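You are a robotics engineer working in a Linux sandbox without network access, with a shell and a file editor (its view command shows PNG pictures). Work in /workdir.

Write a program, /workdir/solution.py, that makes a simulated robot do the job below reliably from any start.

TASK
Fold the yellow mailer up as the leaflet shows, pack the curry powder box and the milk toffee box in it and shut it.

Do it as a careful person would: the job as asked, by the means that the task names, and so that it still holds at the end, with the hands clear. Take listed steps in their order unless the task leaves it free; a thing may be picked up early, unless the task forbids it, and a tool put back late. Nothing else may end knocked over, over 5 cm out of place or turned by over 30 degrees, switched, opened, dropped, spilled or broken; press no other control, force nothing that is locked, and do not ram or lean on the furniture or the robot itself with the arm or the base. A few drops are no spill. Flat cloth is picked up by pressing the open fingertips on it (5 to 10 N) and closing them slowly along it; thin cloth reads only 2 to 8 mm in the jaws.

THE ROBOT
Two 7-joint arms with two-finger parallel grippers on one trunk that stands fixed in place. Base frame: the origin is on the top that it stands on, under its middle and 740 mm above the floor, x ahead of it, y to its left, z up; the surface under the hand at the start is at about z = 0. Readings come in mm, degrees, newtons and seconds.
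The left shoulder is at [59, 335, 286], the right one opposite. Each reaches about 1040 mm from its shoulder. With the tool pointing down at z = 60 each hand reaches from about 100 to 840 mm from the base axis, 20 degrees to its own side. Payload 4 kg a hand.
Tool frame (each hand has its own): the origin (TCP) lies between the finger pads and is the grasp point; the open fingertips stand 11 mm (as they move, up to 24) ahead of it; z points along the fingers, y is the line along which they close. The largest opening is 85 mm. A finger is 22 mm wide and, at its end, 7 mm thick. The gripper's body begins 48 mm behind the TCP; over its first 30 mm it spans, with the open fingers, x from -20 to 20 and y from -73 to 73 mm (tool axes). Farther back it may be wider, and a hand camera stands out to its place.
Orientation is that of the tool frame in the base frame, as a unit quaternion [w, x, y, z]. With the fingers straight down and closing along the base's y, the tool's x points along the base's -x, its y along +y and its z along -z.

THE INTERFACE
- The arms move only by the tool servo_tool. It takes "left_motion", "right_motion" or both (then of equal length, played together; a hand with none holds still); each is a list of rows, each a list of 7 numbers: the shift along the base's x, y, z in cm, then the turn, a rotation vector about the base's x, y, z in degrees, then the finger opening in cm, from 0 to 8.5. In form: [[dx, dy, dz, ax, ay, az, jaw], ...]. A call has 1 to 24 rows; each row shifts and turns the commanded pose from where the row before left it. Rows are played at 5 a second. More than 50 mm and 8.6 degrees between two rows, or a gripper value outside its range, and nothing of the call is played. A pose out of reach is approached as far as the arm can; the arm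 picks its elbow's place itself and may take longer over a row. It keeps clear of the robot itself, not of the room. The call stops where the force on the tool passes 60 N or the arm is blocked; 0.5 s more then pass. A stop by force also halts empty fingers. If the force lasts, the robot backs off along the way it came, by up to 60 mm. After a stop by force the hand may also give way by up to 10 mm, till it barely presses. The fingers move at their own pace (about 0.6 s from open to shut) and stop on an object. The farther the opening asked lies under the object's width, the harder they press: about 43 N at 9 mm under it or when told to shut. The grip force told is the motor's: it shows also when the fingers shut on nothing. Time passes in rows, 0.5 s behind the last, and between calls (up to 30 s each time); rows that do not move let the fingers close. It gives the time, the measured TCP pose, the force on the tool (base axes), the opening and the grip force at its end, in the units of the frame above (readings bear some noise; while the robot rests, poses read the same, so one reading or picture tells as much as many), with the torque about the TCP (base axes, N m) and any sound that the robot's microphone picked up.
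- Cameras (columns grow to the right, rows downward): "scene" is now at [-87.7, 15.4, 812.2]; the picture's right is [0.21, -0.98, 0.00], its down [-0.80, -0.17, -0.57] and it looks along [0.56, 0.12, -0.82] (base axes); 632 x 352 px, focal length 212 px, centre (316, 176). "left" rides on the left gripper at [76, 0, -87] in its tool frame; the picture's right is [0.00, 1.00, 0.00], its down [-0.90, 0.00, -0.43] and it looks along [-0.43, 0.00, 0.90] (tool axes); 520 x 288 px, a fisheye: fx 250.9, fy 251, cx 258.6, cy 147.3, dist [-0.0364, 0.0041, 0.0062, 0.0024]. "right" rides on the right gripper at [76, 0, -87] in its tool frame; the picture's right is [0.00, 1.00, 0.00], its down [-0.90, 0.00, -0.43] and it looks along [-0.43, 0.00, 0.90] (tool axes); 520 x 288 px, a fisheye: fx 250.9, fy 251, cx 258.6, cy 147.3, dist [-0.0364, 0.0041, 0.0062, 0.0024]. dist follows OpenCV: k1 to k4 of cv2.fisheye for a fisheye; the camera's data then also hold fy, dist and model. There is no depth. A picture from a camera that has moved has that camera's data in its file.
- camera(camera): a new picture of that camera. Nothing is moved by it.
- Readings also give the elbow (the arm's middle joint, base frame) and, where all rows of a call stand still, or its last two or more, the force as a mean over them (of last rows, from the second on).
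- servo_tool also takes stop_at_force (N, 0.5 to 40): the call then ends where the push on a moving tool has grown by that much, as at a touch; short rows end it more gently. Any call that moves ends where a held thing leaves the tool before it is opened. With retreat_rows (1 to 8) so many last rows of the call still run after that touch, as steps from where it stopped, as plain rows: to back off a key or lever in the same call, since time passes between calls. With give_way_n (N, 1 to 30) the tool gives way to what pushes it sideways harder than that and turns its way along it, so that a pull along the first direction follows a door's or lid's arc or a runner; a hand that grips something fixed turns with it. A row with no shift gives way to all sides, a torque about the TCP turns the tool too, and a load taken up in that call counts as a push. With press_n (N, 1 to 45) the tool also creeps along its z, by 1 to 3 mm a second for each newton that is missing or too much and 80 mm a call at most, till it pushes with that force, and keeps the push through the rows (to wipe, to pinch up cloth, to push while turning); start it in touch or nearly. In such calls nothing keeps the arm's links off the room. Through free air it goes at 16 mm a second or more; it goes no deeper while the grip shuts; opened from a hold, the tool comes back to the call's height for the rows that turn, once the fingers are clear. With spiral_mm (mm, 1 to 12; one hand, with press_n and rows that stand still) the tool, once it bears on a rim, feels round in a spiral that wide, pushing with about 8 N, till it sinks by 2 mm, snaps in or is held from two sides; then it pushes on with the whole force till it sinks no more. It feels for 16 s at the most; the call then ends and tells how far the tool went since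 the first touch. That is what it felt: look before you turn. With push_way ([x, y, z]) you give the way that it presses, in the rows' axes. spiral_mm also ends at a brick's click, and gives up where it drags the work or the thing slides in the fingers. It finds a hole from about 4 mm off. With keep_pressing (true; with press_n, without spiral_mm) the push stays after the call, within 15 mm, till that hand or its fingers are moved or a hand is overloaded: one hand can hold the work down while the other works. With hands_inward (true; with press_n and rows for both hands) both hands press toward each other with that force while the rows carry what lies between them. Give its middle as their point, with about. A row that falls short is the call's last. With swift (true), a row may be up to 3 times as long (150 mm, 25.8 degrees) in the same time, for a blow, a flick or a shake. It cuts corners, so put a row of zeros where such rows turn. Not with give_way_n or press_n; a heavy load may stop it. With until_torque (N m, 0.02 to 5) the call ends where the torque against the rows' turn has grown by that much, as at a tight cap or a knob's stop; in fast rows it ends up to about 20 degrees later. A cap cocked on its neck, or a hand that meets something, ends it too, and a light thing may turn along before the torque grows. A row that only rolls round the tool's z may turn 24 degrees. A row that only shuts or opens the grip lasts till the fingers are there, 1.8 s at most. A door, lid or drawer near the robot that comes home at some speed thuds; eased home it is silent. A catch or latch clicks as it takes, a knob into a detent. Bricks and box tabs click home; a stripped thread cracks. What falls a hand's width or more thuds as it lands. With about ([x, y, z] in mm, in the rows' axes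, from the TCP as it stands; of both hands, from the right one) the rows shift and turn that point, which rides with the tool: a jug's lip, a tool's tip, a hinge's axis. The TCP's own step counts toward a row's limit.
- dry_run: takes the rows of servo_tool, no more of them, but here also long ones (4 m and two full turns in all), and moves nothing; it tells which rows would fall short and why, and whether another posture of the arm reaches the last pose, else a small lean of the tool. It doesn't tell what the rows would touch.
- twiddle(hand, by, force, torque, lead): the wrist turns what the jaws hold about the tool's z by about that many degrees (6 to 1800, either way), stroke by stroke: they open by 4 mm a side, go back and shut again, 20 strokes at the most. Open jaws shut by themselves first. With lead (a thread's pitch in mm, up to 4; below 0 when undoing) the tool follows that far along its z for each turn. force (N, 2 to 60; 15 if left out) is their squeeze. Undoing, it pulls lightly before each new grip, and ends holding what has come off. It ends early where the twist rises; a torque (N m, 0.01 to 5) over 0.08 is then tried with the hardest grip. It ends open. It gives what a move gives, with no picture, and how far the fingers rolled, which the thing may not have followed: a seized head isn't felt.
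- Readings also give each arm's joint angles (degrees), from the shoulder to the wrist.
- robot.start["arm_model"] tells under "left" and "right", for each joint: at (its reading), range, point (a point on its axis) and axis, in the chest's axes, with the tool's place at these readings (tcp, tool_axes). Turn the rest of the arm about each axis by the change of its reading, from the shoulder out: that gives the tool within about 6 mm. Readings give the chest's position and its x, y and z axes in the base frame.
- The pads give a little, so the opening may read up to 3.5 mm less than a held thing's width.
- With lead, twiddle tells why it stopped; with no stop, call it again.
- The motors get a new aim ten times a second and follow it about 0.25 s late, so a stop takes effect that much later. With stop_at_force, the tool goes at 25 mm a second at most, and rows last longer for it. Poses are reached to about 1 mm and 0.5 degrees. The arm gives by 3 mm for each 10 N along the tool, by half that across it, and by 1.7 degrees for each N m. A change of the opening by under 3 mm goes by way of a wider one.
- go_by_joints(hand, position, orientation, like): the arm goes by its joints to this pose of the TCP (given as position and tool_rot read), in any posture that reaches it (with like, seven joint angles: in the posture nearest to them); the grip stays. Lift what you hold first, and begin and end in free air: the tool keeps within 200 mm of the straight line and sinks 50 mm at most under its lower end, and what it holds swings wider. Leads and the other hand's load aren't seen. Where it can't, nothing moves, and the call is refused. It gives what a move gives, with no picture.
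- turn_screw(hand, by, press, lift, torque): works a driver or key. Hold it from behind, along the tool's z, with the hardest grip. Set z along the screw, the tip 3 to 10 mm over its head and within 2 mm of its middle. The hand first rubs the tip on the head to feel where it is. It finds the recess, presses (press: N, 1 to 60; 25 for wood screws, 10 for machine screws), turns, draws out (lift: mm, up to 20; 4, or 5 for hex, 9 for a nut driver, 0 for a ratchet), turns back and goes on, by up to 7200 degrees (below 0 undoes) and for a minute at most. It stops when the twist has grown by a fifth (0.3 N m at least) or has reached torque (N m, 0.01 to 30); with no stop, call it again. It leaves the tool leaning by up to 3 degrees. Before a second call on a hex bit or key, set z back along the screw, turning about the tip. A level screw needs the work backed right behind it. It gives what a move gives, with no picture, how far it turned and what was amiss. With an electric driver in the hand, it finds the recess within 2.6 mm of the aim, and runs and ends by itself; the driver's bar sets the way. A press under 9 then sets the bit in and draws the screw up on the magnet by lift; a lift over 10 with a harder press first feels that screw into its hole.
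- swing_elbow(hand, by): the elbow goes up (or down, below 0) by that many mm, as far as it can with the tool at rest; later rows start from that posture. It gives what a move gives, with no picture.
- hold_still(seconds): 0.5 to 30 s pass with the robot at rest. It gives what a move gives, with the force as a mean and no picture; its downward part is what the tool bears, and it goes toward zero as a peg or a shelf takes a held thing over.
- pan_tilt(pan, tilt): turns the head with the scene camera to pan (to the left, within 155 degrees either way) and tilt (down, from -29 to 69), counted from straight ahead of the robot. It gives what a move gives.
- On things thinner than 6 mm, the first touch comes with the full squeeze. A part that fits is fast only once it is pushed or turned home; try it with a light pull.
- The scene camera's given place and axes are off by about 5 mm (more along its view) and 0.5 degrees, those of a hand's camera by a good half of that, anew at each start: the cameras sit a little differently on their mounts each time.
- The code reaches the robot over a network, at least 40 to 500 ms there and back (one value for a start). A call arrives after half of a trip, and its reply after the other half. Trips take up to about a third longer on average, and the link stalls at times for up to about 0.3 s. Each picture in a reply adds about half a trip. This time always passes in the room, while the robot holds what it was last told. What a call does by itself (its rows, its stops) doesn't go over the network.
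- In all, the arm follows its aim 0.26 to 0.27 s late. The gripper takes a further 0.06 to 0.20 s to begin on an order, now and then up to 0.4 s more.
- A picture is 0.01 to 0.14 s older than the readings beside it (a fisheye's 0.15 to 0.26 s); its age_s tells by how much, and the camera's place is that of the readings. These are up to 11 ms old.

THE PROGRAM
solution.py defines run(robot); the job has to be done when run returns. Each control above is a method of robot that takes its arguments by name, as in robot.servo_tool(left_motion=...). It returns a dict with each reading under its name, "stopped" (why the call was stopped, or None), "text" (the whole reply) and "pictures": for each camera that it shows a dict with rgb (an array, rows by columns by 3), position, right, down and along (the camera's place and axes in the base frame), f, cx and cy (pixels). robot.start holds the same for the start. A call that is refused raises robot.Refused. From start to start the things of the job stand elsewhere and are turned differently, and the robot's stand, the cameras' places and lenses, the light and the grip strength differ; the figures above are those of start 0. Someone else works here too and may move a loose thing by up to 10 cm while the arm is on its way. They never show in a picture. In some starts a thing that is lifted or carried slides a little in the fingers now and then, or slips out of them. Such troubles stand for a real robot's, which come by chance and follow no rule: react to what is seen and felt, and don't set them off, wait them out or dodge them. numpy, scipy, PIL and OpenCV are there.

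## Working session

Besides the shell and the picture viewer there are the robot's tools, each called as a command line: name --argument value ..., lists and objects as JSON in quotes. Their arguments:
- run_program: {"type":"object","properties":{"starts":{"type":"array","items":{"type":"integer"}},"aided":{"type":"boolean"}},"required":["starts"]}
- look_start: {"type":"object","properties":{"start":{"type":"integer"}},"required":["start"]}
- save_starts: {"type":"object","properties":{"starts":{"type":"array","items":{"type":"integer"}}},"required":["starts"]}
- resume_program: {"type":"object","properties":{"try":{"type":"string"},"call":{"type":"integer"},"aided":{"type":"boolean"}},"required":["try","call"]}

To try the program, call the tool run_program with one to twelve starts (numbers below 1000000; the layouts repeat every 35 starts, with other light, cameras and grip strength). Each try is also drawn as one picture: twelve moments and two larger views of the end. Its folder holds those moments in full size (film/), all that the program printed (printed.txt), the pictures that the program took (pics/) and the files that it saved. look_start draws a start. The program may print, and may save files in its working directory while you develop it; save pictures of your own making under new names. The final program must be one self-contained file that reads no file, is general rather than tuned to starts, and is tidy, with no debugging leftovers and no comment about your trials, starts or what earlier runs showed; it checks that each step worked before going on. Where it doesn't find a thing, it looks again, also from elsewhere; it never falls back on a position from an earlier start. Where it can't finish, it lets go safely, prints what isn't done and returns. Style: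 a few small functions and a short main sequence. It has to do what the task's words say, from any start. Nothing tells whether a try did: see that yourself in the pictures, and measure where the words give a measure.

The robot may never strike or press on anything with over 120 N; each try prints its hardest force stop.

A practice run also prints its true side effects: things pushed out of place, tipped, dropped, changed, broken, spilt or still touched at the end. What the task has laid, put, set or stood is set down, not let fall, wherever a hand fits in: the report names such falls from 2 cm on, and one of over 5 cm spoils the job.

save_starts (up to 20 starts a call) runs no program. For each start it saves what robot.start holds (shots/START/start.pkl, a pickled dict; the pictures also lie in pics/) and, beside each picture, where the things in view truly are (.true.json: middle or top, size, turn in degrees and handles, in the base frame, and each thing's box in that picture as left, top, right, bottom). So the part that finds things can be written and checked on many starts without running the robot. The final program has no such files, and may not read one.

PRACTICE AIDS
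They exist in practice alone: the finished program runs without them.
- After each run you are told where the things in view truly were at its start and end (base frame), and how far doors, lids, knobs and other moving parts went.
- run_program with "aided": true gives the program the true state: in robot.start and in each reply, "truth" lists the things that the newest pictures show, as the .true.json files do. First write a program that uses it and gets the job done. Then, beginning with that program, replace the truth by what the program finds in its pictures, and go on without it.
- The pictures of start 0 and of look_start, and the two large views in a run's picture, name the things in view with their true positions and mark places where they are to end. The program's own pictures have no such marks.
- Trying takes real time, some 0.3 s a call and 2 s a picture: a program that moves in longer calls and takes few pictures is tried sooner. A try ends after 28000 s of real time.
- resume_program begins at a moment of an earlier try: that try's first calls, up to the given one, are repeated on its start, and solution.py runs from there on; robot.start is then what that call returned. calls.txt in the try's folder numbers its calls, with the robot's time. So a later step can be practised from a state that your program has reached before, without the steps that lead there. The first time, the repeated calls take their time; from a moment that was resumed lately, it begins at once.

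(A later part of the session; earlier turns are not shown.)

```bash
cd /workdir; cat steps.py; cat drag.py; cat run.txt; echo ------; cat run2.txt; cat mk.sh last.sh
```

```text
def ang(b,n): return b.T.get('yellow mailer '+n,{}).get('now',0)
def chain_h(b,links):
    a=0;z=1.5
    for n,l in links: a+=ang(b,n); z+=l*cs(a)[1]
    return z,a
CH={'F':[('front wall',61.5)],'T':[('back wall',61),('lid',99.5),('tuck flap',54)],
    'l':[('left outer wall',61),('left wall top',6.6),('left inner wall',59)],'r':[('right outer wall',61),('right wall top',6.6),('right inner wall',59)]}

def arc(x,y0,sg,pts,off=8):
    "tip places that push a wall hinged at y0 (free edge toward sg) to these (angle, radius)"
    return [A(x,y0+sg*(r*cs(a)[0]+off*cs(a)[1]),1.5+r*cs(a)[1]-off*cs(a)[0]) for a,r in pts]





def front(b,w):
    x=0
    H=Stroke([0,22,3],v0=(0,10),tag='hold')
    P=prier((x,-113),-Y,cams=(90,270)); P.edge[0]=P.tips[:,0]=25
    S=Stroke([A(25,-130,6),A(25,-112,8)]+arc(25,-51.5,-1,[(35,50),(55,48),(80,48),(105,48),(125,48),(138,48),(148,48),(156,48)]),v0=[(0,-20)]*4+[(0,-10)]*6,cams=(0,180),stiff=(1,3),tag='front')
    H.tips[0,0]=-10
    begin(b,w,H,[P,S]); pry(b,w,P,N=16,r=61.5,hmax=40); b.frame()
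    sweep(b,w,S,each=2); b.by(w,[0,-30,45]); b.log('rel',w)
def back(b,w):
    x=0
    H=Stroke([0,8,3],avoid=np.r_[lid_balls(65,25),wall_balls(-1)],v0=(0,-10),tag='hold')
    P=prier((x,266),Y,cams=(90,270),up=85)
    S=Stroke([A(x,y-23,z+10) for y,z in [(280,6),(262,6),(246,28),(222,65),(185,103)]],v0=(0,25),cams=(0,180),jaw=50,stiff=(2,100),tag='scoop')
    U=Stroke([A(x,170,120),A(x,55,185)],v0=[(0,25),(0,10)],cams=(0,180),tag='pull')
    begin(b,w,H,[P,S,U],n=26); pry(b,w,P,hmax=85); b.frame()
    sweep(b,w,S,step=12,each=2); R=b.mcmd(w)[1]
    b.play({w:[(b.mcmd(w)[0]+A(0,11,-5),R,0)]*4}); b.log('pinch',w)
    O=A(x,51.5,1.5); T=b.mpose(w)[0]+24*R[:,2]-O; r=np.hypot(*T[1:]); a=np.degrees(np.arctan2(T[2],T[1]))
    for i in range(30):
        u=A(0,*cs(a)); t=-force(b,w)@u
        r+=np.clip((10-t)/3,-2,4 if t<3 else 2); a+=3 if t<6 else 6
        if a>90: break
        if r>210: raise SystemExit
        b.play({w:[at(O+r*A(0,*cs(a)),S.cam,(S.v[0],min(25,90-a+5)))]},step=8); b.log(f'pull{a:.0f} {r:.0f}',w)
    b.play({w:[(*b.mcmd(w),30)]*2}); b.by(w,[0,20,45]); b.by(w,[0,110,0]); b.log('rel',w)
def back2(b,w,s):
    H=Stroke([s*122,-10,3],avoid=np.r_[lid_balls(145,10),lid_balls(115,20),lid_balls(85,20),wall_balls(-1)],v0=(s*25,0),tag='hold')
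    x=s*35
    S=Stroke([A(x,y,z) for y,z in [(215,14),(140,14),(115,20)]]+arc(x,51.5,1,[(55,48),(70,48),(90,48),(110,48),(130,48),(140,48),(148,48),(156,48)]),v0=[(0,25)]*6+[(0,15)]*5,cams=(90,0,180),stiff=(1,3),tag='back')
    b.frame(); arrange(b,w,H,[S]); hold(b,OTHER[w],H,z=100); b.frame()
    sweep(b,w,S); b.by(w,[0,30,10]); b.by(w,[0,90,10]); b.log('rel',w)
def slide(b,h,goals,x=0):
    "pinch the front wall and slide the blank through these poses"
    b.frame(); home(b,OTHER[h],120); c0,M0=b.c.copy(),b.M.copy(); y0=azim(M0[:,0])
    sh=M0.T@(SHO[h]-c0); p=A(x,-62,34); turn=wrap(goals[-1][2]-y0)
    cam=min((0,180),key=lambda c:abs(wrap(c+turn/2-azim(p-sh))))
    R=tool(cam); b.travel(h,p+Z*60,R,50,z=100); b.move(h,p); b.play({h:[(p,R,0)]*4}); b.log('pinch',h)
    L=[]; q=A(*c0[:2],y0)
    for g in goals:
        d=g-q; d[2]=wrap(d[2]); n=int(max(np.hypot(*d[:2])/20,abs(d[2])/5))+1
        for t in np.arange(1,n+1)/n:
            e=q+t*d; L.append((M0.T@(A(*e[:2],0)+Rz(e[2])@p-c0),Rz(e[2]-y0)@R,0))
        q=q+d
    b.play({h:L}); b.play({h:[(*b.mcmd(h),50)]*3}); b.by(h,Z*70); b.frame(); b.log('slid',h); print(mpose2(b))
def back(b,w,s):
    x=0
    H=Stroke([s*55,8,3],avoid=np.r_[lid_balls(80,15),wall_balls(-1,75)],v0=(0,-5),tag='hold')
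    P=prier((x,266),Y,cams=(90,270),up=85)
    S=Stroke([A(x,y-23,z+10) for y,z in [(280,6),(262,6),(246,28),(222,65),(185,103)]],v0=(0,25),cams=(0,180),jaw=50,stiff=(2,100),tag='scoop')
    U=Stroke([A(x,170,120),A(x,62,172)],v0=[(0,25),(0,10)],cams=(0,180),tag='pull')
    begin(b,w,H,[P,S,U],n=26); pry(b,w,P,hmax=85); b.frame()
    sweep(b,w,S,step=12,each=4); R=b.mcmd(w)[1]
    b.play({w:[(b.mcmd(w)[0]+A(0,11,-5),R,0)]*4}); b.log('pinch',w)
    O=A(x,51.5,1.5); T=b.mpose(w)[0]+24*R[:,2]-O; r=np.hypot(*T[1:]); a=np.degrees(np.arctan2(T[2],T[1]))
    for i in range(30):
        u=A(0,*cs(a)); t=-force(b,w)@u
        r+=np.clip((10-t)/3,-2,4 if t<3 else 2); a+=3 if t<6 else 6
        if a>93: break
        if r>210: raise SystemExit
        b.play({w:[at(O+r*A(0,*cs(a)),S.cam,(S.v[0],min(25,90-a+8)))]},step=8)
    b.log(f'pull{a:.0f} {r:.0f}',w)
    b.play({w:[(*b.mcmd(w),30)]*2}); b.by(w,[0,20,45]); b.log('rel',w)
def back2(b,w,s):
    H=Stroke([s*122,-10,3],avoid=np.r_[lid_balls(145,10),lid_balls(115,20),lid_balls(85,20),wall_balls(-1)],v0=(s*25,0),tag='hold')
    x=s*35
    S=Stroke([A(x,y,z) for y,z in [(270,215),(280,100),(250,14),(140,14),(115,20)]]+arc(x,51.5,1,[(55,48),(70,48),(90,48),(110,48),(125,48),(135,48),(143,48),(149,48)]),v0=[(0,10),(0,15)]+[(0,25)]*6+[(0,15)]*5,cams=(90,0,180),stiff=(1,3),tag='back')
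    b.frame(); arrange(b,w,H,[S]); b.travel(w,*S.poses()[0],z=200); hold(b,OTHER[w],H,z=100); b.frame()
    sweep(b,w,S); b.by(w,[0,40,15]); b.by(w,[0,90,10]); b.log('rel',w)
def ear_strokes(s):
    lid=np.r_[lid_balls(70,16)]; m=A(s,1,1); c=0 if s>0 else 180
    F=Stroke(A((116,-112,27),(116,-65,27),(112,-42,27),(92,-28,27),(70,-32,27),(60,-42,27),(58,-45,27))*m,v0=[(0,0)]*4+[(0,10)]*3,cams=(270,),stiff=(1,2),avoid=lid,tag='earF')
    K=Stroke(A((130,115,25),(126,90,25),(122,68,25),(112,42,25),(92,28,25),(70,32,25),(57,48,25))*m,v0=A((25,0),(25,-5),(22,-15),(15,-20),(5,-20),(0,-20),(0,-20))*m[:2],
             cams=(270,),dc=A(55,55,45,20,0,0,0)*s,stiff=(1.5,2),avoid=lid,tag='earB')
    return F,K
def holder(s): return Stroke([-s*35,0,3],cams=(0,180),avoid=np.r_[lid_balls(70,16),wall_balls(-1,75),[(-s*85,y,65,2) for y in range(-60,61,20)]],tag='hold')
def ears(b,w,s):
    F,K=ear_strokes(s); begin(b,w,holder(s),[F,K],n=24,z=110)
    sweep(b,w,F,each=6); b.by(w,[0,25,0]); b.by(w,[0,0,60]); b.log('rel',w); b.frame()
    b.travel(w,*K.pose(A(s*175,-20,90)),z=100); b.travel(w,*K.pose(A(s*175,115,60)),z=0)
    L=K.poses(); b.play({w:L[:1]})
    b.play({w:L[1:]},step=10); b.log(K.tag,w)
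    b.by(w,[0,-15,0]); b.by(w,[s*10,0,50]); b.log('rel',w); b.by(w,[s*70,0,10])
def side_strokes(s):
    lid=lid_balls(75,12); m=A(s,1,1)
    P=prier((s*215,-25),s*X,cams=(0,180),up=60,avoid=lid)
    S=Stroke(A((208,-5,16),(184,-5,16),(167,-5,35))*m,v0=(s*25,0),cams=(270,),jaw=50,stiff=(100,2),avoid=lid,tag='scoop')
    an=A(2,15,30,45,60,75,88,98); le=np.interp(an,[0,45,98],[25,10,-15])
    U=Stroke([A(88.3+64*cs(a)[0]+35*cs(l)[1],-5,1.5+63.5*cs(a)[1]+35*cs(l)[0])*m for a,l in zip(an,le)],v0=[(s*l,0) for l in le],cams=(270,),stiff=(100,100),avoid=lid,tag='raise')
    return P,S,U
def gather(b,h,s,cam,v):
    "press on both ears of side s and draw the walls upright"
    b.frame(); b.by(h,Z*5); b.by(h,Z*100)
    for end in (36,48):
        p,R,j=at([s*91,3,80],cam,v,48); b.travel(h,p-Z*5,R,85,z=0); b.by(h,Z*-30,stop_at_force=4,step=5); b.log('land',h)
        p=b.mcmd(h)[0]-Z*1.5
        b.play({h:[(p+A(0,-3*t,3*t**.5),R,85+t*(end-85)) for t in (.2,.4,.6,.8,1) for i in(0,1)]}); b.log('draw',h)
        if end<40: b.by(h,Z*25); b.frame(); b.log('up',h)
    b.play({h:[(*b.mcmd(h),None)]*5},press_n=16,push_way=-Z,keep_pressing=True); b.log('held',h)
def side(b,w,s,new=True,first=True):
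    P,S,U=side_strokes(s); o=OTHER[w]
    if new: begin(b,w,holder(s),[P,S,U],z=110,n=24)
    else:
        b.frame()
        for k in (P,S,U): stance(b,w,k,other_balls(b,w)); print(k.txt)
        p,R,j=P.pose(P.tips[0]); b.travel(w,A(*p[:2],90),R,0,z=100)
    pry(b,w,P,N=6,r=120,hmax=76); b.frame(); S.v=U.v; sweep(b,w,S)
    b.play({w:[(*b.mcmd(w),0)]*4}); b.log('pinch',w)
    if b.last[w+'_opening']<2: raise SystemExit
    L=U.poses()
    for i in range(0,8,2): b.play({w:L[i:i+2]},step=10); b.log('raise',w)
    b.play({w:L[5:4:-1]}); b.play({w:[(*b.mcmd(w),30)]*3}); b.by(w,Z*40); b.log('off',w)
    def die(x,z,j,a=0):
        "inner finger's tip at x,z"
        R=tool(270,[s*a,-6]); return at(A(s*x,-3,z)+(j/2+3.5)*R[:,1]*np.sign(R[0,1]*s),270,[s*a,-6],j)
    b.play({w:[die(150,145,62,15),die(175,120,62,15),die(175,85,62,15)]})
    if first:
        cam,v=split(b.mcmd(o)[1]); gather(b,o,-s,round(cam/180)*180,(v[0],0))
    b.frame()
    for q in [(110,85,62,15),(85,78,62,15),(73,64,62,15),(72,52,62,15),(62,54,48,14),(53,55,36,12),(54,44,36,6),(54,26,36,0)]:
        b.play({w:[die(*q)]},step=6); b.log('over',w)
        if np.linalg.norm(force(b,w))>22: b.shot(); raise SystemExit
    b.shot(w)
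    for J in ((28,20),(13,),(9,),(0,0,0)):
        b.play({w:[die(min(81.8-j/2,89-j),26,j) for j in J]}); b.log('shut',w)
    b.shot(w)
    for i in range(2): b.play({w:[die(66.8,26,30)]*2})
    b.log('open',w); b.by(w,Z*70); b.log('SIDE',w); b.shot(w)
def raise_side(b,w,s,new=True):
    P,S,U=side_strokes(s); o=OTHER[w]
    if new: begin(b,w,holder(s),[P,S,U],z=110,n=24)
    else:
        b.frame()
        for k in (P,S,U): stance(b,w,k,other_balls(b,w)); print(k.txt)
        p,R,j=P.pose(P.tips[0]); b.travel(w,A(*p[:2],90),R,0,z=100)
    pry(b,w,P,N=6,r=120,hmax=76); b.frame(); S.v=U.v; sweep(b,w,S,each=2)
    b.play({w:[(*b.mcmd(w),0)]*4}); b.log('pinch',w)
    if b.last[w+'_opening']<2: raise SystemExit
    L=U.poses()
    for i in range(0,8,4): b.play({w:L[i:i+4]},step=10); b.log('raise',w)
    b.play({w:L[5:4:-1]}); b.play({w:[(*b.mcmd(w),30)]*3}); b.by(w,Z*40); b.log('RAISED',w)
def die(s,x,z,j,a=0):
    "inner finger's tip at x,z"
    R=tool(270,[s*a,-6]); return at(A(s*x,-3,z)+(j/2+3.5)*R[:,1]*np.sign(R[0,1]*s),270,[s*a,-6],j)
def roll(b,w,s):
    b.play({w:[die(s,150,145,62,15),die(s,175,120,62,15),die(s,175,85,62,15)]}); b.frame()
    for q in [(110,85,62,15),(85,78,62,15),(73,64,62,15),(72,52,62,15),(62,54,48,14),(53,55,36,12),(54,44,36,6),(54,26,36,0)]:
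        b.play({w:[die(s,*q)]},step=6); b.log('over',w)
        if np.linalg.norm(force(b,w))>18: b.shot(); raise SystemExit
    b.shot(w)
    for J in ((28,20),(13,),(9,),(0,0,0)):
        b.play({w:[die(s,min(81.8-j/2,89-j),26,j) for j in J]}); b.log('shut',w)
    b.shot(w)
    for i in range(2): b.play({w:[die(s,66.8,26,30)]*2})
    b.log('open',w); b.by(w,Z*70); b.log('SIDE',w); b.shot(w)
def pry2(b,h,k,N=8,hmax=16,r=65):
    n=k.n; p,R,_=k.pose(k.edge); p=p+n*(half(R,n)+7)
    b.travel(h,p+Z*8,R,0,z=0); t=touch(b,h,11); b.by(h,Z*np.clip((force(b,h)[2]-4)/4,-1.2,2)) if t or force(b,h)[2]>2 else b.move(h,p+Z*0.8); b.log('touch',h)
    z0=b.mpose(h)[0][2]
    b.by(h,-n*4,step=3)
    for i in range(8):
        f=force(b,h)@n-0.4*force(b,h)[2]
        if f>N*.8: break
        b.by(h,-n*np.clip((N-f)/2.4,0.7,3.5))
    b.log('edge',h); a=0
    for i in range(24):
        c,s=cs(a); u=n*c+Z*s; f=force(b,h); up=b.mpose(h)[0][2]-z0
        if up>hmax: break
        b.by(h,(Z*c-n*s)*6-u*np.clip((N-f@u)/3,-2,3)*(i>0)); b.log('up',h)
        a=np.degrees(np.arcsin((b.mpose(h)[0][2]-z0+3)/r))
def side_strokes(s):
    lid=lid_balls(55,15); m=A(s,1,1)
    P=prier((s*215,-25),s*X,cams=(0,180),up=60,avoid=lid); P.tips[1]=A(s*155,-25,40)
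    an=A(0,15,30,45,60,75,88,96)
    U=Stroke([A(88.3+61.1*cs(a)[0]+3.8*(1-a/90),-5,35+61.1*cs(a)[1])*m for a in an],cams=(270,),stiff=(100,100),avoid=lid,tag='raise')
    D=Stroke([A(s*105,-3,60),A(s*74,-3,26)],v0=[(s*15,0),(0,0)],jaw=40,cams=(270,),stiff=(100,100),tag='die')
    return P,U,D
def raise_side(b,w,s,new=True):
    P,U,D=side_strokes(s); o=OTHER[w]
    if new: begin(b,w,holder(s),[P,U,D],z=110,n=24)
    else:
        b.frame()
        for k in (P,U,D): stance(b,w,k,other_balls(b,w)); print(k.txt)
        p,R,j=P.pose(P.tips[0]); b.travel(w,A(*p[:2],90),R,0,z=100)
    pry2(b,w,P)
    for x,z in [(205,20),(190,24),(170,30),(155,42)]: b.play({w:[P.pose(A(s*x,-25,z))]},step=8); b.log('plough',w)
    b.play({w:[P.pose(A(s*195,-25,50)),P.pose(A(s*200,-25,80))]}); b.log('rel',w); b.frame()
    L=U.poses(); b.travel(w,*U.pose(U.tips[0]+A(s*15,0,50),jaw=60),z=0); b.play({w:[U.pose(U.tips[0]+A(s*15,0,0),jaw=60)]}); b.log('astride',w)
    b.play({w:[U.pose(U.tips[0],jaw=30)]+L[:1]*4}); b.log('pinch',w)
    if b.last[w+'_opening']<2: raise SystemExit
    for i in range(0,8,2): b.play({w:L[i:i+2]},step=10); b.log('raise',w)
    b.play({w:L[5:4:-1]}); b.play({w:[(*b.mcmd(w),30)]*3}); b.by(w,Z*40); b.log('RAISED',w)
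def chain(s,a,th,g=28,k=0):
    t=a+0.62*(th-a); P=A(88.3,1.5)+61.1*A(*cs(a))+6.6*A(*cs(t))+(g-9*min(1,a/15))*A(*cs(th)); return A(s*P[0],-5,P[1])
def side_strokes(s):
    lid=lid_balls(55,15); m=A(s,1,1)
    P=prier((s*215,-25),s*X,cams=(0,180),up=50,avoid=lid)
    S=Stroke(A((212,-5,16),(186,-5,16),(167,-5,34))*m,v0=(s*25,0),cams=(270,),jaw=50,stiff=(100,100),avoid=lid,tag='scoop')
    an=A(3,15,30,45,60,72,80,87); th=np.interp(an,[3,45,87],[65,80,100])
    U=Stroke([chain(s,a,t) for a,t in zip(an,th)],v0=[(s*(90-t),0) for t in th],cams=(270,),stiff=(100,100),avoid=lid,tag='raise')
    D=Stroke([A(s*105,-3,60),A(s*74,-3,26)],v0=[(s*15,0),(0,0)],jaw=40,cams=(270,),stiff=(100,100),tag='die')
    return P,S,U,D
def raise_side(b,w,s,new=True):
    P,S,U,D=side_strokes(s); o=OTHER[w]
    if new: begin(b,w,holder(s),[P,S,U,D],z=110,n=24)
    else:
        b.frame()
        for k in (P,S,U,D): stance(b,w,k,other_balls(b,w)); print(k.txt)
        p,R,j=P.pose(P.tips[0]); b.travel(w,A(*p[:2],90),R,0,z=100)
    pry2(b,w,P,hmax=46,r=63); b.by(w,[s*35,0,6]); b.log('rel',w); b.frame(); sweep(b,w,S,z=50)
    b.play({w:[(*b.mcmd(w),0)]*4}); b.log('pinch',w)
    if b.last[w+'_opening']<2: raise SystemExit
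    L=U.poses()
    for i in range(0,8,2): b.play({w:L[i:i+2]},step=10); b.log('raise',w)
    b.play({w:L[5:4:-1]}); b.play({w:[(*b.mcmd(w),30)]*3}); b.by(w,Z*40); b.log('RAISED',w)
def roll(b,w,s):
    b.frame(); b.play({w:[die(s,150,145,55,25),die(s,190,120,55,25),die(s,190,75,55,25)]})
    for q in [(110,106,55,25),(72,109,55,25),(58,98,55,25),(51,83,55,25),(50,72,50,25),(52,62,42,20),(53,52,38,14),(54,42,36,7),(54,26,36,0)]:
        b.play({w:[die(s,*q)]},step=8); b.log('over',w)
        if np.linalg.norm(force(b,w))>18: b.shot(); raise SystemExit
    b.shot(w)
    for J in ((28,20),(13,),(9,),(0,0,0)):
        b.play({w:[die(s,min(81.8-j/2,89-j),26,j) for j in J]}); b.log('shut',w)
    b.shot(w)
    for i in range(2): b.play({w:[die(s,66.8,26,30)]*2})
    b.log('open',w); b.by(w,Z*70); b.log('SIDE',w); b.shot(w)
def draw(b,h,s,cam=180,v=(0,0)):
    "press on both ears of side s and draw the walls upright"
    b.frame()
    for end in (30,):
        p,R,j=at([s*90,2,80],cam,v,48); b.travel(h,p-Z*5,R,85,z=0); b.by(h,Z*-30,stop_at_force=4,step=5); b.log('land',h)
        p=b.mcmd(h)[0]-Z*1.5
        b.play({h:[(p+A(0,0,3*t**.5),R,85+t*(end-85)) for t in (.2,.4,.6,.8,1) for i in(0,1)]}); b.log('draw',h)
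        if end>35: b.by(h,Z*-8,stop_at_force=8,step=4); b.log('press',h)
        b.by(h,Z*30); b.frame(); b.log('up',h)
def roll(b,w,s,first=True):
    b.frame(); b.play({w:[die(s,150,145,55,25),die(s,190,120,55,25),die(s,190,75,55,25)]})
    Q=[(110,106,55,25),(72,109,55,25),(58,98,55,25),(51,83,55,25),(50,72,50,25),(52,62,42,20),(53,52,38,14),(56,44,35,7),(62,37,29,0),(68,33,23,0),(74,30,16,0)]
    for i in (slice(0,4),slice(4,7),slice(7,8),slice(8,9),slice(9,10),slice(10,11)):
        b.play({w:[die(s,*q) for q in Q[i]]},step=8); b.log('over',w)
        if np.linalg.norm(force(b,w))>35: b.shot(); raise SystemExit
    b.play({w:[die(s,81.3,30,0)]*3}); b.log('shut',w)
    o=OTHER[w]
    if first:
        b.by(o,Z*5); b.by(o,Z*100); b.frame(); m=A(-s,1,1)
        K=Stroke(A((160,20,90),(165,125,45),(60,120,40),(60,60,45))*m,v0=(-s*10,25),cams=range(0,360,45),stiff=(1,3),tag='pushB',avoid=lid_balls(55,15))
        F=Stroke(A((50,-110,45),(50,-60,45))*m,v0=(0,-10),stiff=(1,3),tag='pushF')
        for k in (K,F): stance(b,o,k,other_balls(b,o)); print(k.txt)
        L=K.poses(); b.travel(o,*L[0],z=100); b.play({o:L[1:3]})
        for y in (85,75,68,63,59): b.play({o:[K.pose(A(-s*60,y,45))]},step=8); b.log('pushB',o,w)
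        b.play({o:L[2::-1]}); b.log('rel',o,w)
        L=F.poses(); b.travel(o,*L[0],z=90)
        for y in (85,75,68,63,59): b.play({o:[F.pose(A(-s*50,-y,45))]},step=8); b.log('pushF',o,w)
        b.play({o:L[:1]}); b.log('rel',o,w); b.shot(w)
    for i in range(4): b.by(w,Z*-2.5); b.log('down',w)
    b.shot(w)
    for i in range(2): b.play({w:[die(s,66.8,26,30)]*2})
    b.log('open',w); b.by(w,Z*70); b.log('SIDE',w); b.shot(w)
def brace(b,h,s,z0=16):
    "pinch the ends of both ears of side s and press them down"
    b.frame(); P=lambda z,j,x=88:at([s*x,1,z],270,(s*5,-4),j)
    b.travel(h,*P(85,36,91),z=0); b.play({h:[P(z0,36,91)]}); b.log('astride',h); b.play({h:[P(z0,15,89)]+[P(z0,0)]*4}); b.log('pinch',h)
    for z in (12,8,5): b.play({h:[P(z,0)]}); b.log('down',h)
    b.by(h,Z*-4,stop_at_force=8,step=2); b.log('braced',h); b.shot(h)
def roll(b,w,s,first=True):
    b.frame(); b.play({w:[die(s,150,145,55,25),die(s,190,120,55,25),die(s,190,75,55,25)]})
    b.play({w:[die(s,145,80,55,25)]},step=15); Q=[(108,98,55,25),(72,107,55,25),(58,98,55,25),(51,83,55,25),(50,72,50,25),(52,62,42,20),(53,52,38,14),(56,44,35,7),(62,35,29,0),(68,30,23,0),(74,28,16,0)]
    for i in (slice(0,4),slice(4,7),slice(7,8),slice(8,9),slice(9,10),slice(10,11)):
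        b.play({w:[die(s,*q) for q in Q[i]]},step=8); b.log('over',w)
        if np.linalg.norm(force(b,w))>35: b.shot(); raise SystemExit
    b.play({w:[die(s,77.5,28,8)]*3}); b.log('shut',w); print('grip',b.last[w+'_grip_force'])
    for z in (23,18,13,8): b.play({w:[die(s,77.5,z,8)]}); b.log('down',w)
    b.shot(w)
    for i in range(2): b.play({w:[die(s,69.8,26,24)]*2})
    b.log('open',w); b.by(w,Z*70); b.log('SIDE',w); b.shot(w)
def brace(b,h,s,z0=16):
    "pinch the ends of both ears of side s and press them down"
    b.frame(); P=lambda z,j,x=84:at([s*x,1,z],270,(0,-4),j)
    b.travel(h,*P(85,36,91),z=0); b.play({h:[P(z0,36,91)]}); b.log('astride',h); b.play({h:[P(z0,15,87)]+[P(z0,1.8)]*4}); b.log('pinch',h); print('grip',b.last[h+'_grip_force'])
    for z in (12,8,4,1,-2): b.play({h:[P(z,1.8)]}); b.log('down',h)
    b.play({h:[(*b.mcmd(h),0)]*2}); b.log('braced',h); b.shot(h)
def brace(b,h,s,z0=17):
    "pinch the ends of both ears of side s and press them down"
    for y in (2,3.5,1,5):
        b.frame(); P=lambda z,j,x=84:at([s*x,y,z],270,(0,-2),j)
        b.travel(h,*P(85,36,91),z=0); b.play({h:[P(z0,36,91)]}); b.log('astride',h); b.play({h:[P(z0,15,87)]+[P(z0,1.8)]*4}); b.log('pinch',h)
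        for z in (8,1,-2): b.play({h:[P(z,1.8)]},step=4); b.log('down',h)
        b.play({h:[(*b.mcmd(h),0)]*2}); b.snap('scene'); b.log('braced',h)
        if min(ang(b,'front wall'),ang(b,'back wall'))>79: break
        b.play({h:[(*b.mcmd(h),36)]*3}); b.by(h,Z*30)
def roll(b,w,s,wig=0):
    b.frame(); b.play({w:[die(s,150,145,55,25),die(s,190,120,55,25),die(s,190,75,55,25)]})
    b.play({w:[die(s,145,80,55,25)]},step=15); Q=[(108,98,55,25),(72,107,55,25),(58,98,55,25),(51,83,55,25),(50,72,50,25),(52,62,42,20),(53,52,38,14),(56,44,35,7),(62,35,29,0),(68,30,23,0),(74,28,16,0)]
    for i in (slice(0,4),slice(4,7),slice(7,9),slice(9,11)):
        b.play({w:[die(s,*q) for q in Q[i]]},step=8); b.log('over',w)
        if np.linalg.norm(force(b,w))>35: b.shot(); raise SystemExit
    P=lambda y,z,a,j,x=85:at([s*x,y,z],270,(0,-a),j)
    b.play({w:[P(10,28,20,14),P(28,26,34,14)]}); b.log('tilt',w)
    b.play({w:[P(28,26,34,10.5)]*2}); b.log('shut',w)
    b.by(w,Z*-20,stop_at_force=10,step=4); b.log('palm',w)
    for n in (15,25,40): b.play({w:[(*b.mcmd(w),None)]*5},press_n=n,push_way=-Z); b.log('press',w)
    for i in range(wig):
        p,R=b.mcmd(w); b.play({w:[(p+X*d,R,None) for d in (3,-3,3,-3,3,-3,0)]},press_n=40,push_way=-Z); b.log('wiggle',w)
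    b.shot(w); b.by(w,Z*5); b.log('ease',w)
    b.play({w:[P(28,26,34,24)]*3}); b.log('open',w); b.by(w,[0,-40,70]); b.log('SIDE',w); b.shot(w)
def tabpos(b,s):
    n='left' if s<0 else 'right'; b.snap('scene'); a=[ang(b,f'{n} {k}') for k in ('outer wall','wall top','inner wall')]
    c=np.cumsum(a); P=A(88.3,1.5)+61.1*A(*cs(c[0]))+6.6*A(*cs(c[1]))+62*A(*cs(c[2]))
    print('   tab',a,P,'FB',ang(b,'front wall'),ang(b,'back wall'),'ears',ang(b,n+' front ear'),ang(b,n+' back ear'),'grip',b.last['left_grip_force'])
def roll(b,w,s,wig=0):
    b.frame(); b.play({w:[die(s,150,145,55,25),die(s,190,120,55,25),die(s,190,75,55,25)]})
    b.play({w:[die(s,145,80,55,25)]},step=15); Q=[(108,98,55,25),(72,107,55,25),(58,98,55,25),(51,83,55,25),(50,72,50,25),(52,62,42,20),(53,52,38,14),(56,44,35,7),(62,35,29,0)]
    for i in (slice(0,4),slice(4,7),slice(7,9)):
        b.play({w:[die(s,*q) for q in Q[i]]},step=8); b.log('over',w)
        if np.linalg.norm(force(b,w))>35: b.shot(); raise SystemExit
    P=lambda y,z,a,j,x=85:at([s*x,y,z],270,(0,-a),j)
    b.play({w:[P(10,33,20,32,80),P(26,28,34,32,80)]}); b.log('tilt',w); b.frame(); tabpos(b,s)
    b.play({w:[P(26,28,34,22,83),P(26,28,34,14)]+[P(26,28,34,8)]*3}); b.log('shut',w); tabpos(b,s)
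    b.play({w:[P(26,28,34,14)]*4}); b.log('ease',w); tabpos(b,s)
    b.by(w,Z*-20,stop_at_force=8,step=4); b.log('palm',w); tabpos(b,s)
    for n in (15,25,40): b.play({w:[(*b.mcmd(w),None)]*5},press_n=n,push_way=-Z); b.log('press',w); tabpos(b,s)
    for j in (11,8,4): b.play({w:[(*b.mcmd(w),j)]*5},press_n=40,push_way=-Z); b.log('squeeze',w); tabpos(b,s)
    b.shot(w); b.by(w,Z*5); b.log('ease',w)
    b.play({w:[P(28,26,34,24)]*3}); b.log('open',w); b.by(w,[0,-40,70]); b.log('SIDE',w); tabpos(b,s)
    b.play({w:[at([s*40,-10,90],270,(0,0),85)]}); b.shot(w)
def roll(b,w,s,a=37):
    b.frame(); b.play({w:[die(s,150,145,55,25),die(s,190,120,55,25),die(s,190,75,55,25)]})
    b.play({w:[die(s,145,80,55,25)]},step=15); Q=[(108,98,55,25),(72,107,55,25),(58,98,55,25),(51,83,55,25),(50,72,50,25),(52,62,42,20),(53,52,38,14),(56,44,35,7),(62,35,29,0)]
    for i in (slice(0,4),slice(4,9)):
        b.play({w:[die(s,*q) for q in Q[i]]},step=8); b.log('over',w)
        if np.linalg.norm(force(b,w))>35: b.shot(); raise SystemExit
    P=lambda y,z,a,j,x=85:at([s*x,y,z],270,(0,-a),j)
    b.play({w:[P(10,33,20,32,80),P(26,28,a,32,80)]}); b.log('tilt',w); b.frame()
    b.play({w:[P(26,28,a,22,83),P(26,28,a,14)]+[P(26,28,a,4)]*3}); b.log('shut',w); tabpos(b,s)
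    b.play({w:[P(26,28,a,12)]*3}); b.log('ease',w)
    b.by(w,Z*-20,stop_at_force=8,step=5); b.log('palm',w); tabpos(b,s)
    for j in (12,3,11,3,14): 
        b.play({w:[(*b.mcmd(w),j)]*6},press_n=25,push_way=-Z); b.log('press',w); tabpos(b,s)
        if 'click' in b.last['text']: break
    b.by(w,Z*5); b.play({w:[P(26,26,a,24)]*3}); b.by(w,[0,-40,70]); b.log('SIDE',w); tabpos(b,s)
def mpose2(b):
    m=b.T['yellow mailer']; return A(*m['centre'][:2],m['yaw'])
def place(q,P): return np.asarray(P,float)@Rz(q[2])[:2,:2].T+q[:2]
def on_card(P,m=14):
    x,y=abs(P[...,0]),P[...,1]
    return ((x<133-m)&(abs(y)<111-m))|((x<215-m)&(abs(y)<47-m))|((x<73-m)&(y>0)&(y<266-m))|((x<120-m)&(y>130)&(y<186-m))
def shove(b,h,goal):
    b.frame(); e=b.M.T@(A(*goal[:2],0)-b.c); u=unit(e)
    room=min(75/max(abs(u[0]),1e-3),95/max(abs(u[1]),1e-3))*2
    L=min(np.linalg.norm(e)/0.58,room/0.45); a=A(0,10,0)-u*L*0.21; z=a+u*L
    cam=azim(a-b.M.T@(SHO[h]-b.c))+(60 if h=='left' else -60)
    b.travel(h,*tip(b,h,a+Z*14,cam),z=60); touch(b,h)
    b.play({h:[(*b.mcmd(h),None)]*2},press_n=12,push_way=-Z)
    dz=b.mcmd(h)[0][2]-tip(b,h,a,cam)[0][2]
    b.play({h:[tip(b,h,a+t*(z-a)+Z*dz,cam) for t in (.25,.5,.75,1)]},press_n=12,push_way=-Z,step=max(10,L/20)); b.log(f'stroke{L:.0f}',h)
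    b.by(h,Z*40)
def bring(b,h,goal,tol=10):
    for i in range(8):
        if np.hypot(*(goal-mpose2(b))[:2])<tol: break
        shove(b,h,goal)
    print('at',mpose2(b))
def carry(b,h,name,to):
    b.c=A(0,0,0); b.M=np.eye(3); t=b.T[name]; c=A(*t['centre'])
    cam=t['yaw'] if abs(wrap(t['yaw']-azim(c-SHO[h])))<90 else t['yaw']+180
    p,R,_=tip(b,h,[*c[:2],3],cam,jaw=50)
    b.travel(h,p+Z*40,R,80); b.move(h,p); b.play({h:[(p,R,35)]*3}); b.log('grip',h)
    p2,R2,_=tip(b,h,[*to,4],cam,jaw=50)
    b.travel(h,p2+Z*10,R2,z=90); touch(b,h,15); b.play({h:[(*b.mcmd(h),75)]*3}); b.by(h,Z*80)
def run(robot):
    b=B(robot); carry(b,'right','milk toffee box',(200,-60)); bring(b,'left',A(370,425,0)); b.snap('scene'); b.frame(); b.log('STATION'); b.elbow('left'); b.elbow('right')
    front(b,'left'); b.log('FRONT')
    slide(b,'left',[A(385,445,-174),A(385,445,-140),A(380,400,-110)]); b.elbow('left'); b.elbow('right')
    back(b,'left',1); b.log('PULLED'); back2(b,'left',1); b.log('BACK')
    b.by('left',[0,30,200]); b.by('right',[0,0,5]); b.by('right',[0,0,60]); b.travel('left',*at([-100,-30,250],200))
    ears(b,'right',1); b.by('left',Z*5); b.by('left',Z*90); slide(b,'left',[A(365,365,-108)],-20); ears(b,'left',-1); b.log('EARS')
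    b.by('right',Z*5); b.by('right',Z*90); b.by('left',Z*30); slide(b,'left',[A(425,365,-108)],-20)
    raise_side(b,'left',-1); b.by('right',Z*5); b.by('right',Z*90); draw(b,'right',1,round(split(b.mcmd('right')[1])[0]/180)*180); brace(b,'right',1); roll(b,'left',-1)
    b.play({'right':[(*b.mcmd('right'),36)]*3}); b.by('right',Z*100); b.frame(); b.log('FREE'); tabpos(b,-1)
    slide(b,'left',[A(400,380,-150),A(370,360,160),A(345,340,105)],-20); b.elbow('left'); b.elbow('right'); raise_side(b,'left',1); roll(b,'left',1); b.by('right',Z*5); b.by('right',Z*90); b.frame(); b.log('BOX'); tabpos(b,1)
------
def run(robot):
    b=B(robot); b.jaw={'left':0,'right':0}; b.snap('scene'); b.frame(); b.log('START')
    b.by('right',Z*5); b.by('right',Z*90); b.by('left',Z*30); slide(b,'left',[A(415,365,-108)],-20)
    raise_side(b,'left',-1); b.by('right',Z*5); b.by('right',Z*90); draw(b,'right',1,round(split(b.mcmd('right')[1])[0]/180)*180); brace(b,'right',1); roll(b,'left',-1)
cd /workdir; cat lib2.py drag.py steps.py > solution.py; cat >> solution.py
d=$(ls -d /workdir/runs/*/ | sort | tail -${1:-1}); for x in $d; do echo "== $x"; cat $x/log.txt 2>/dev/null; tail -8 $x/printed.txt; done; date
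```

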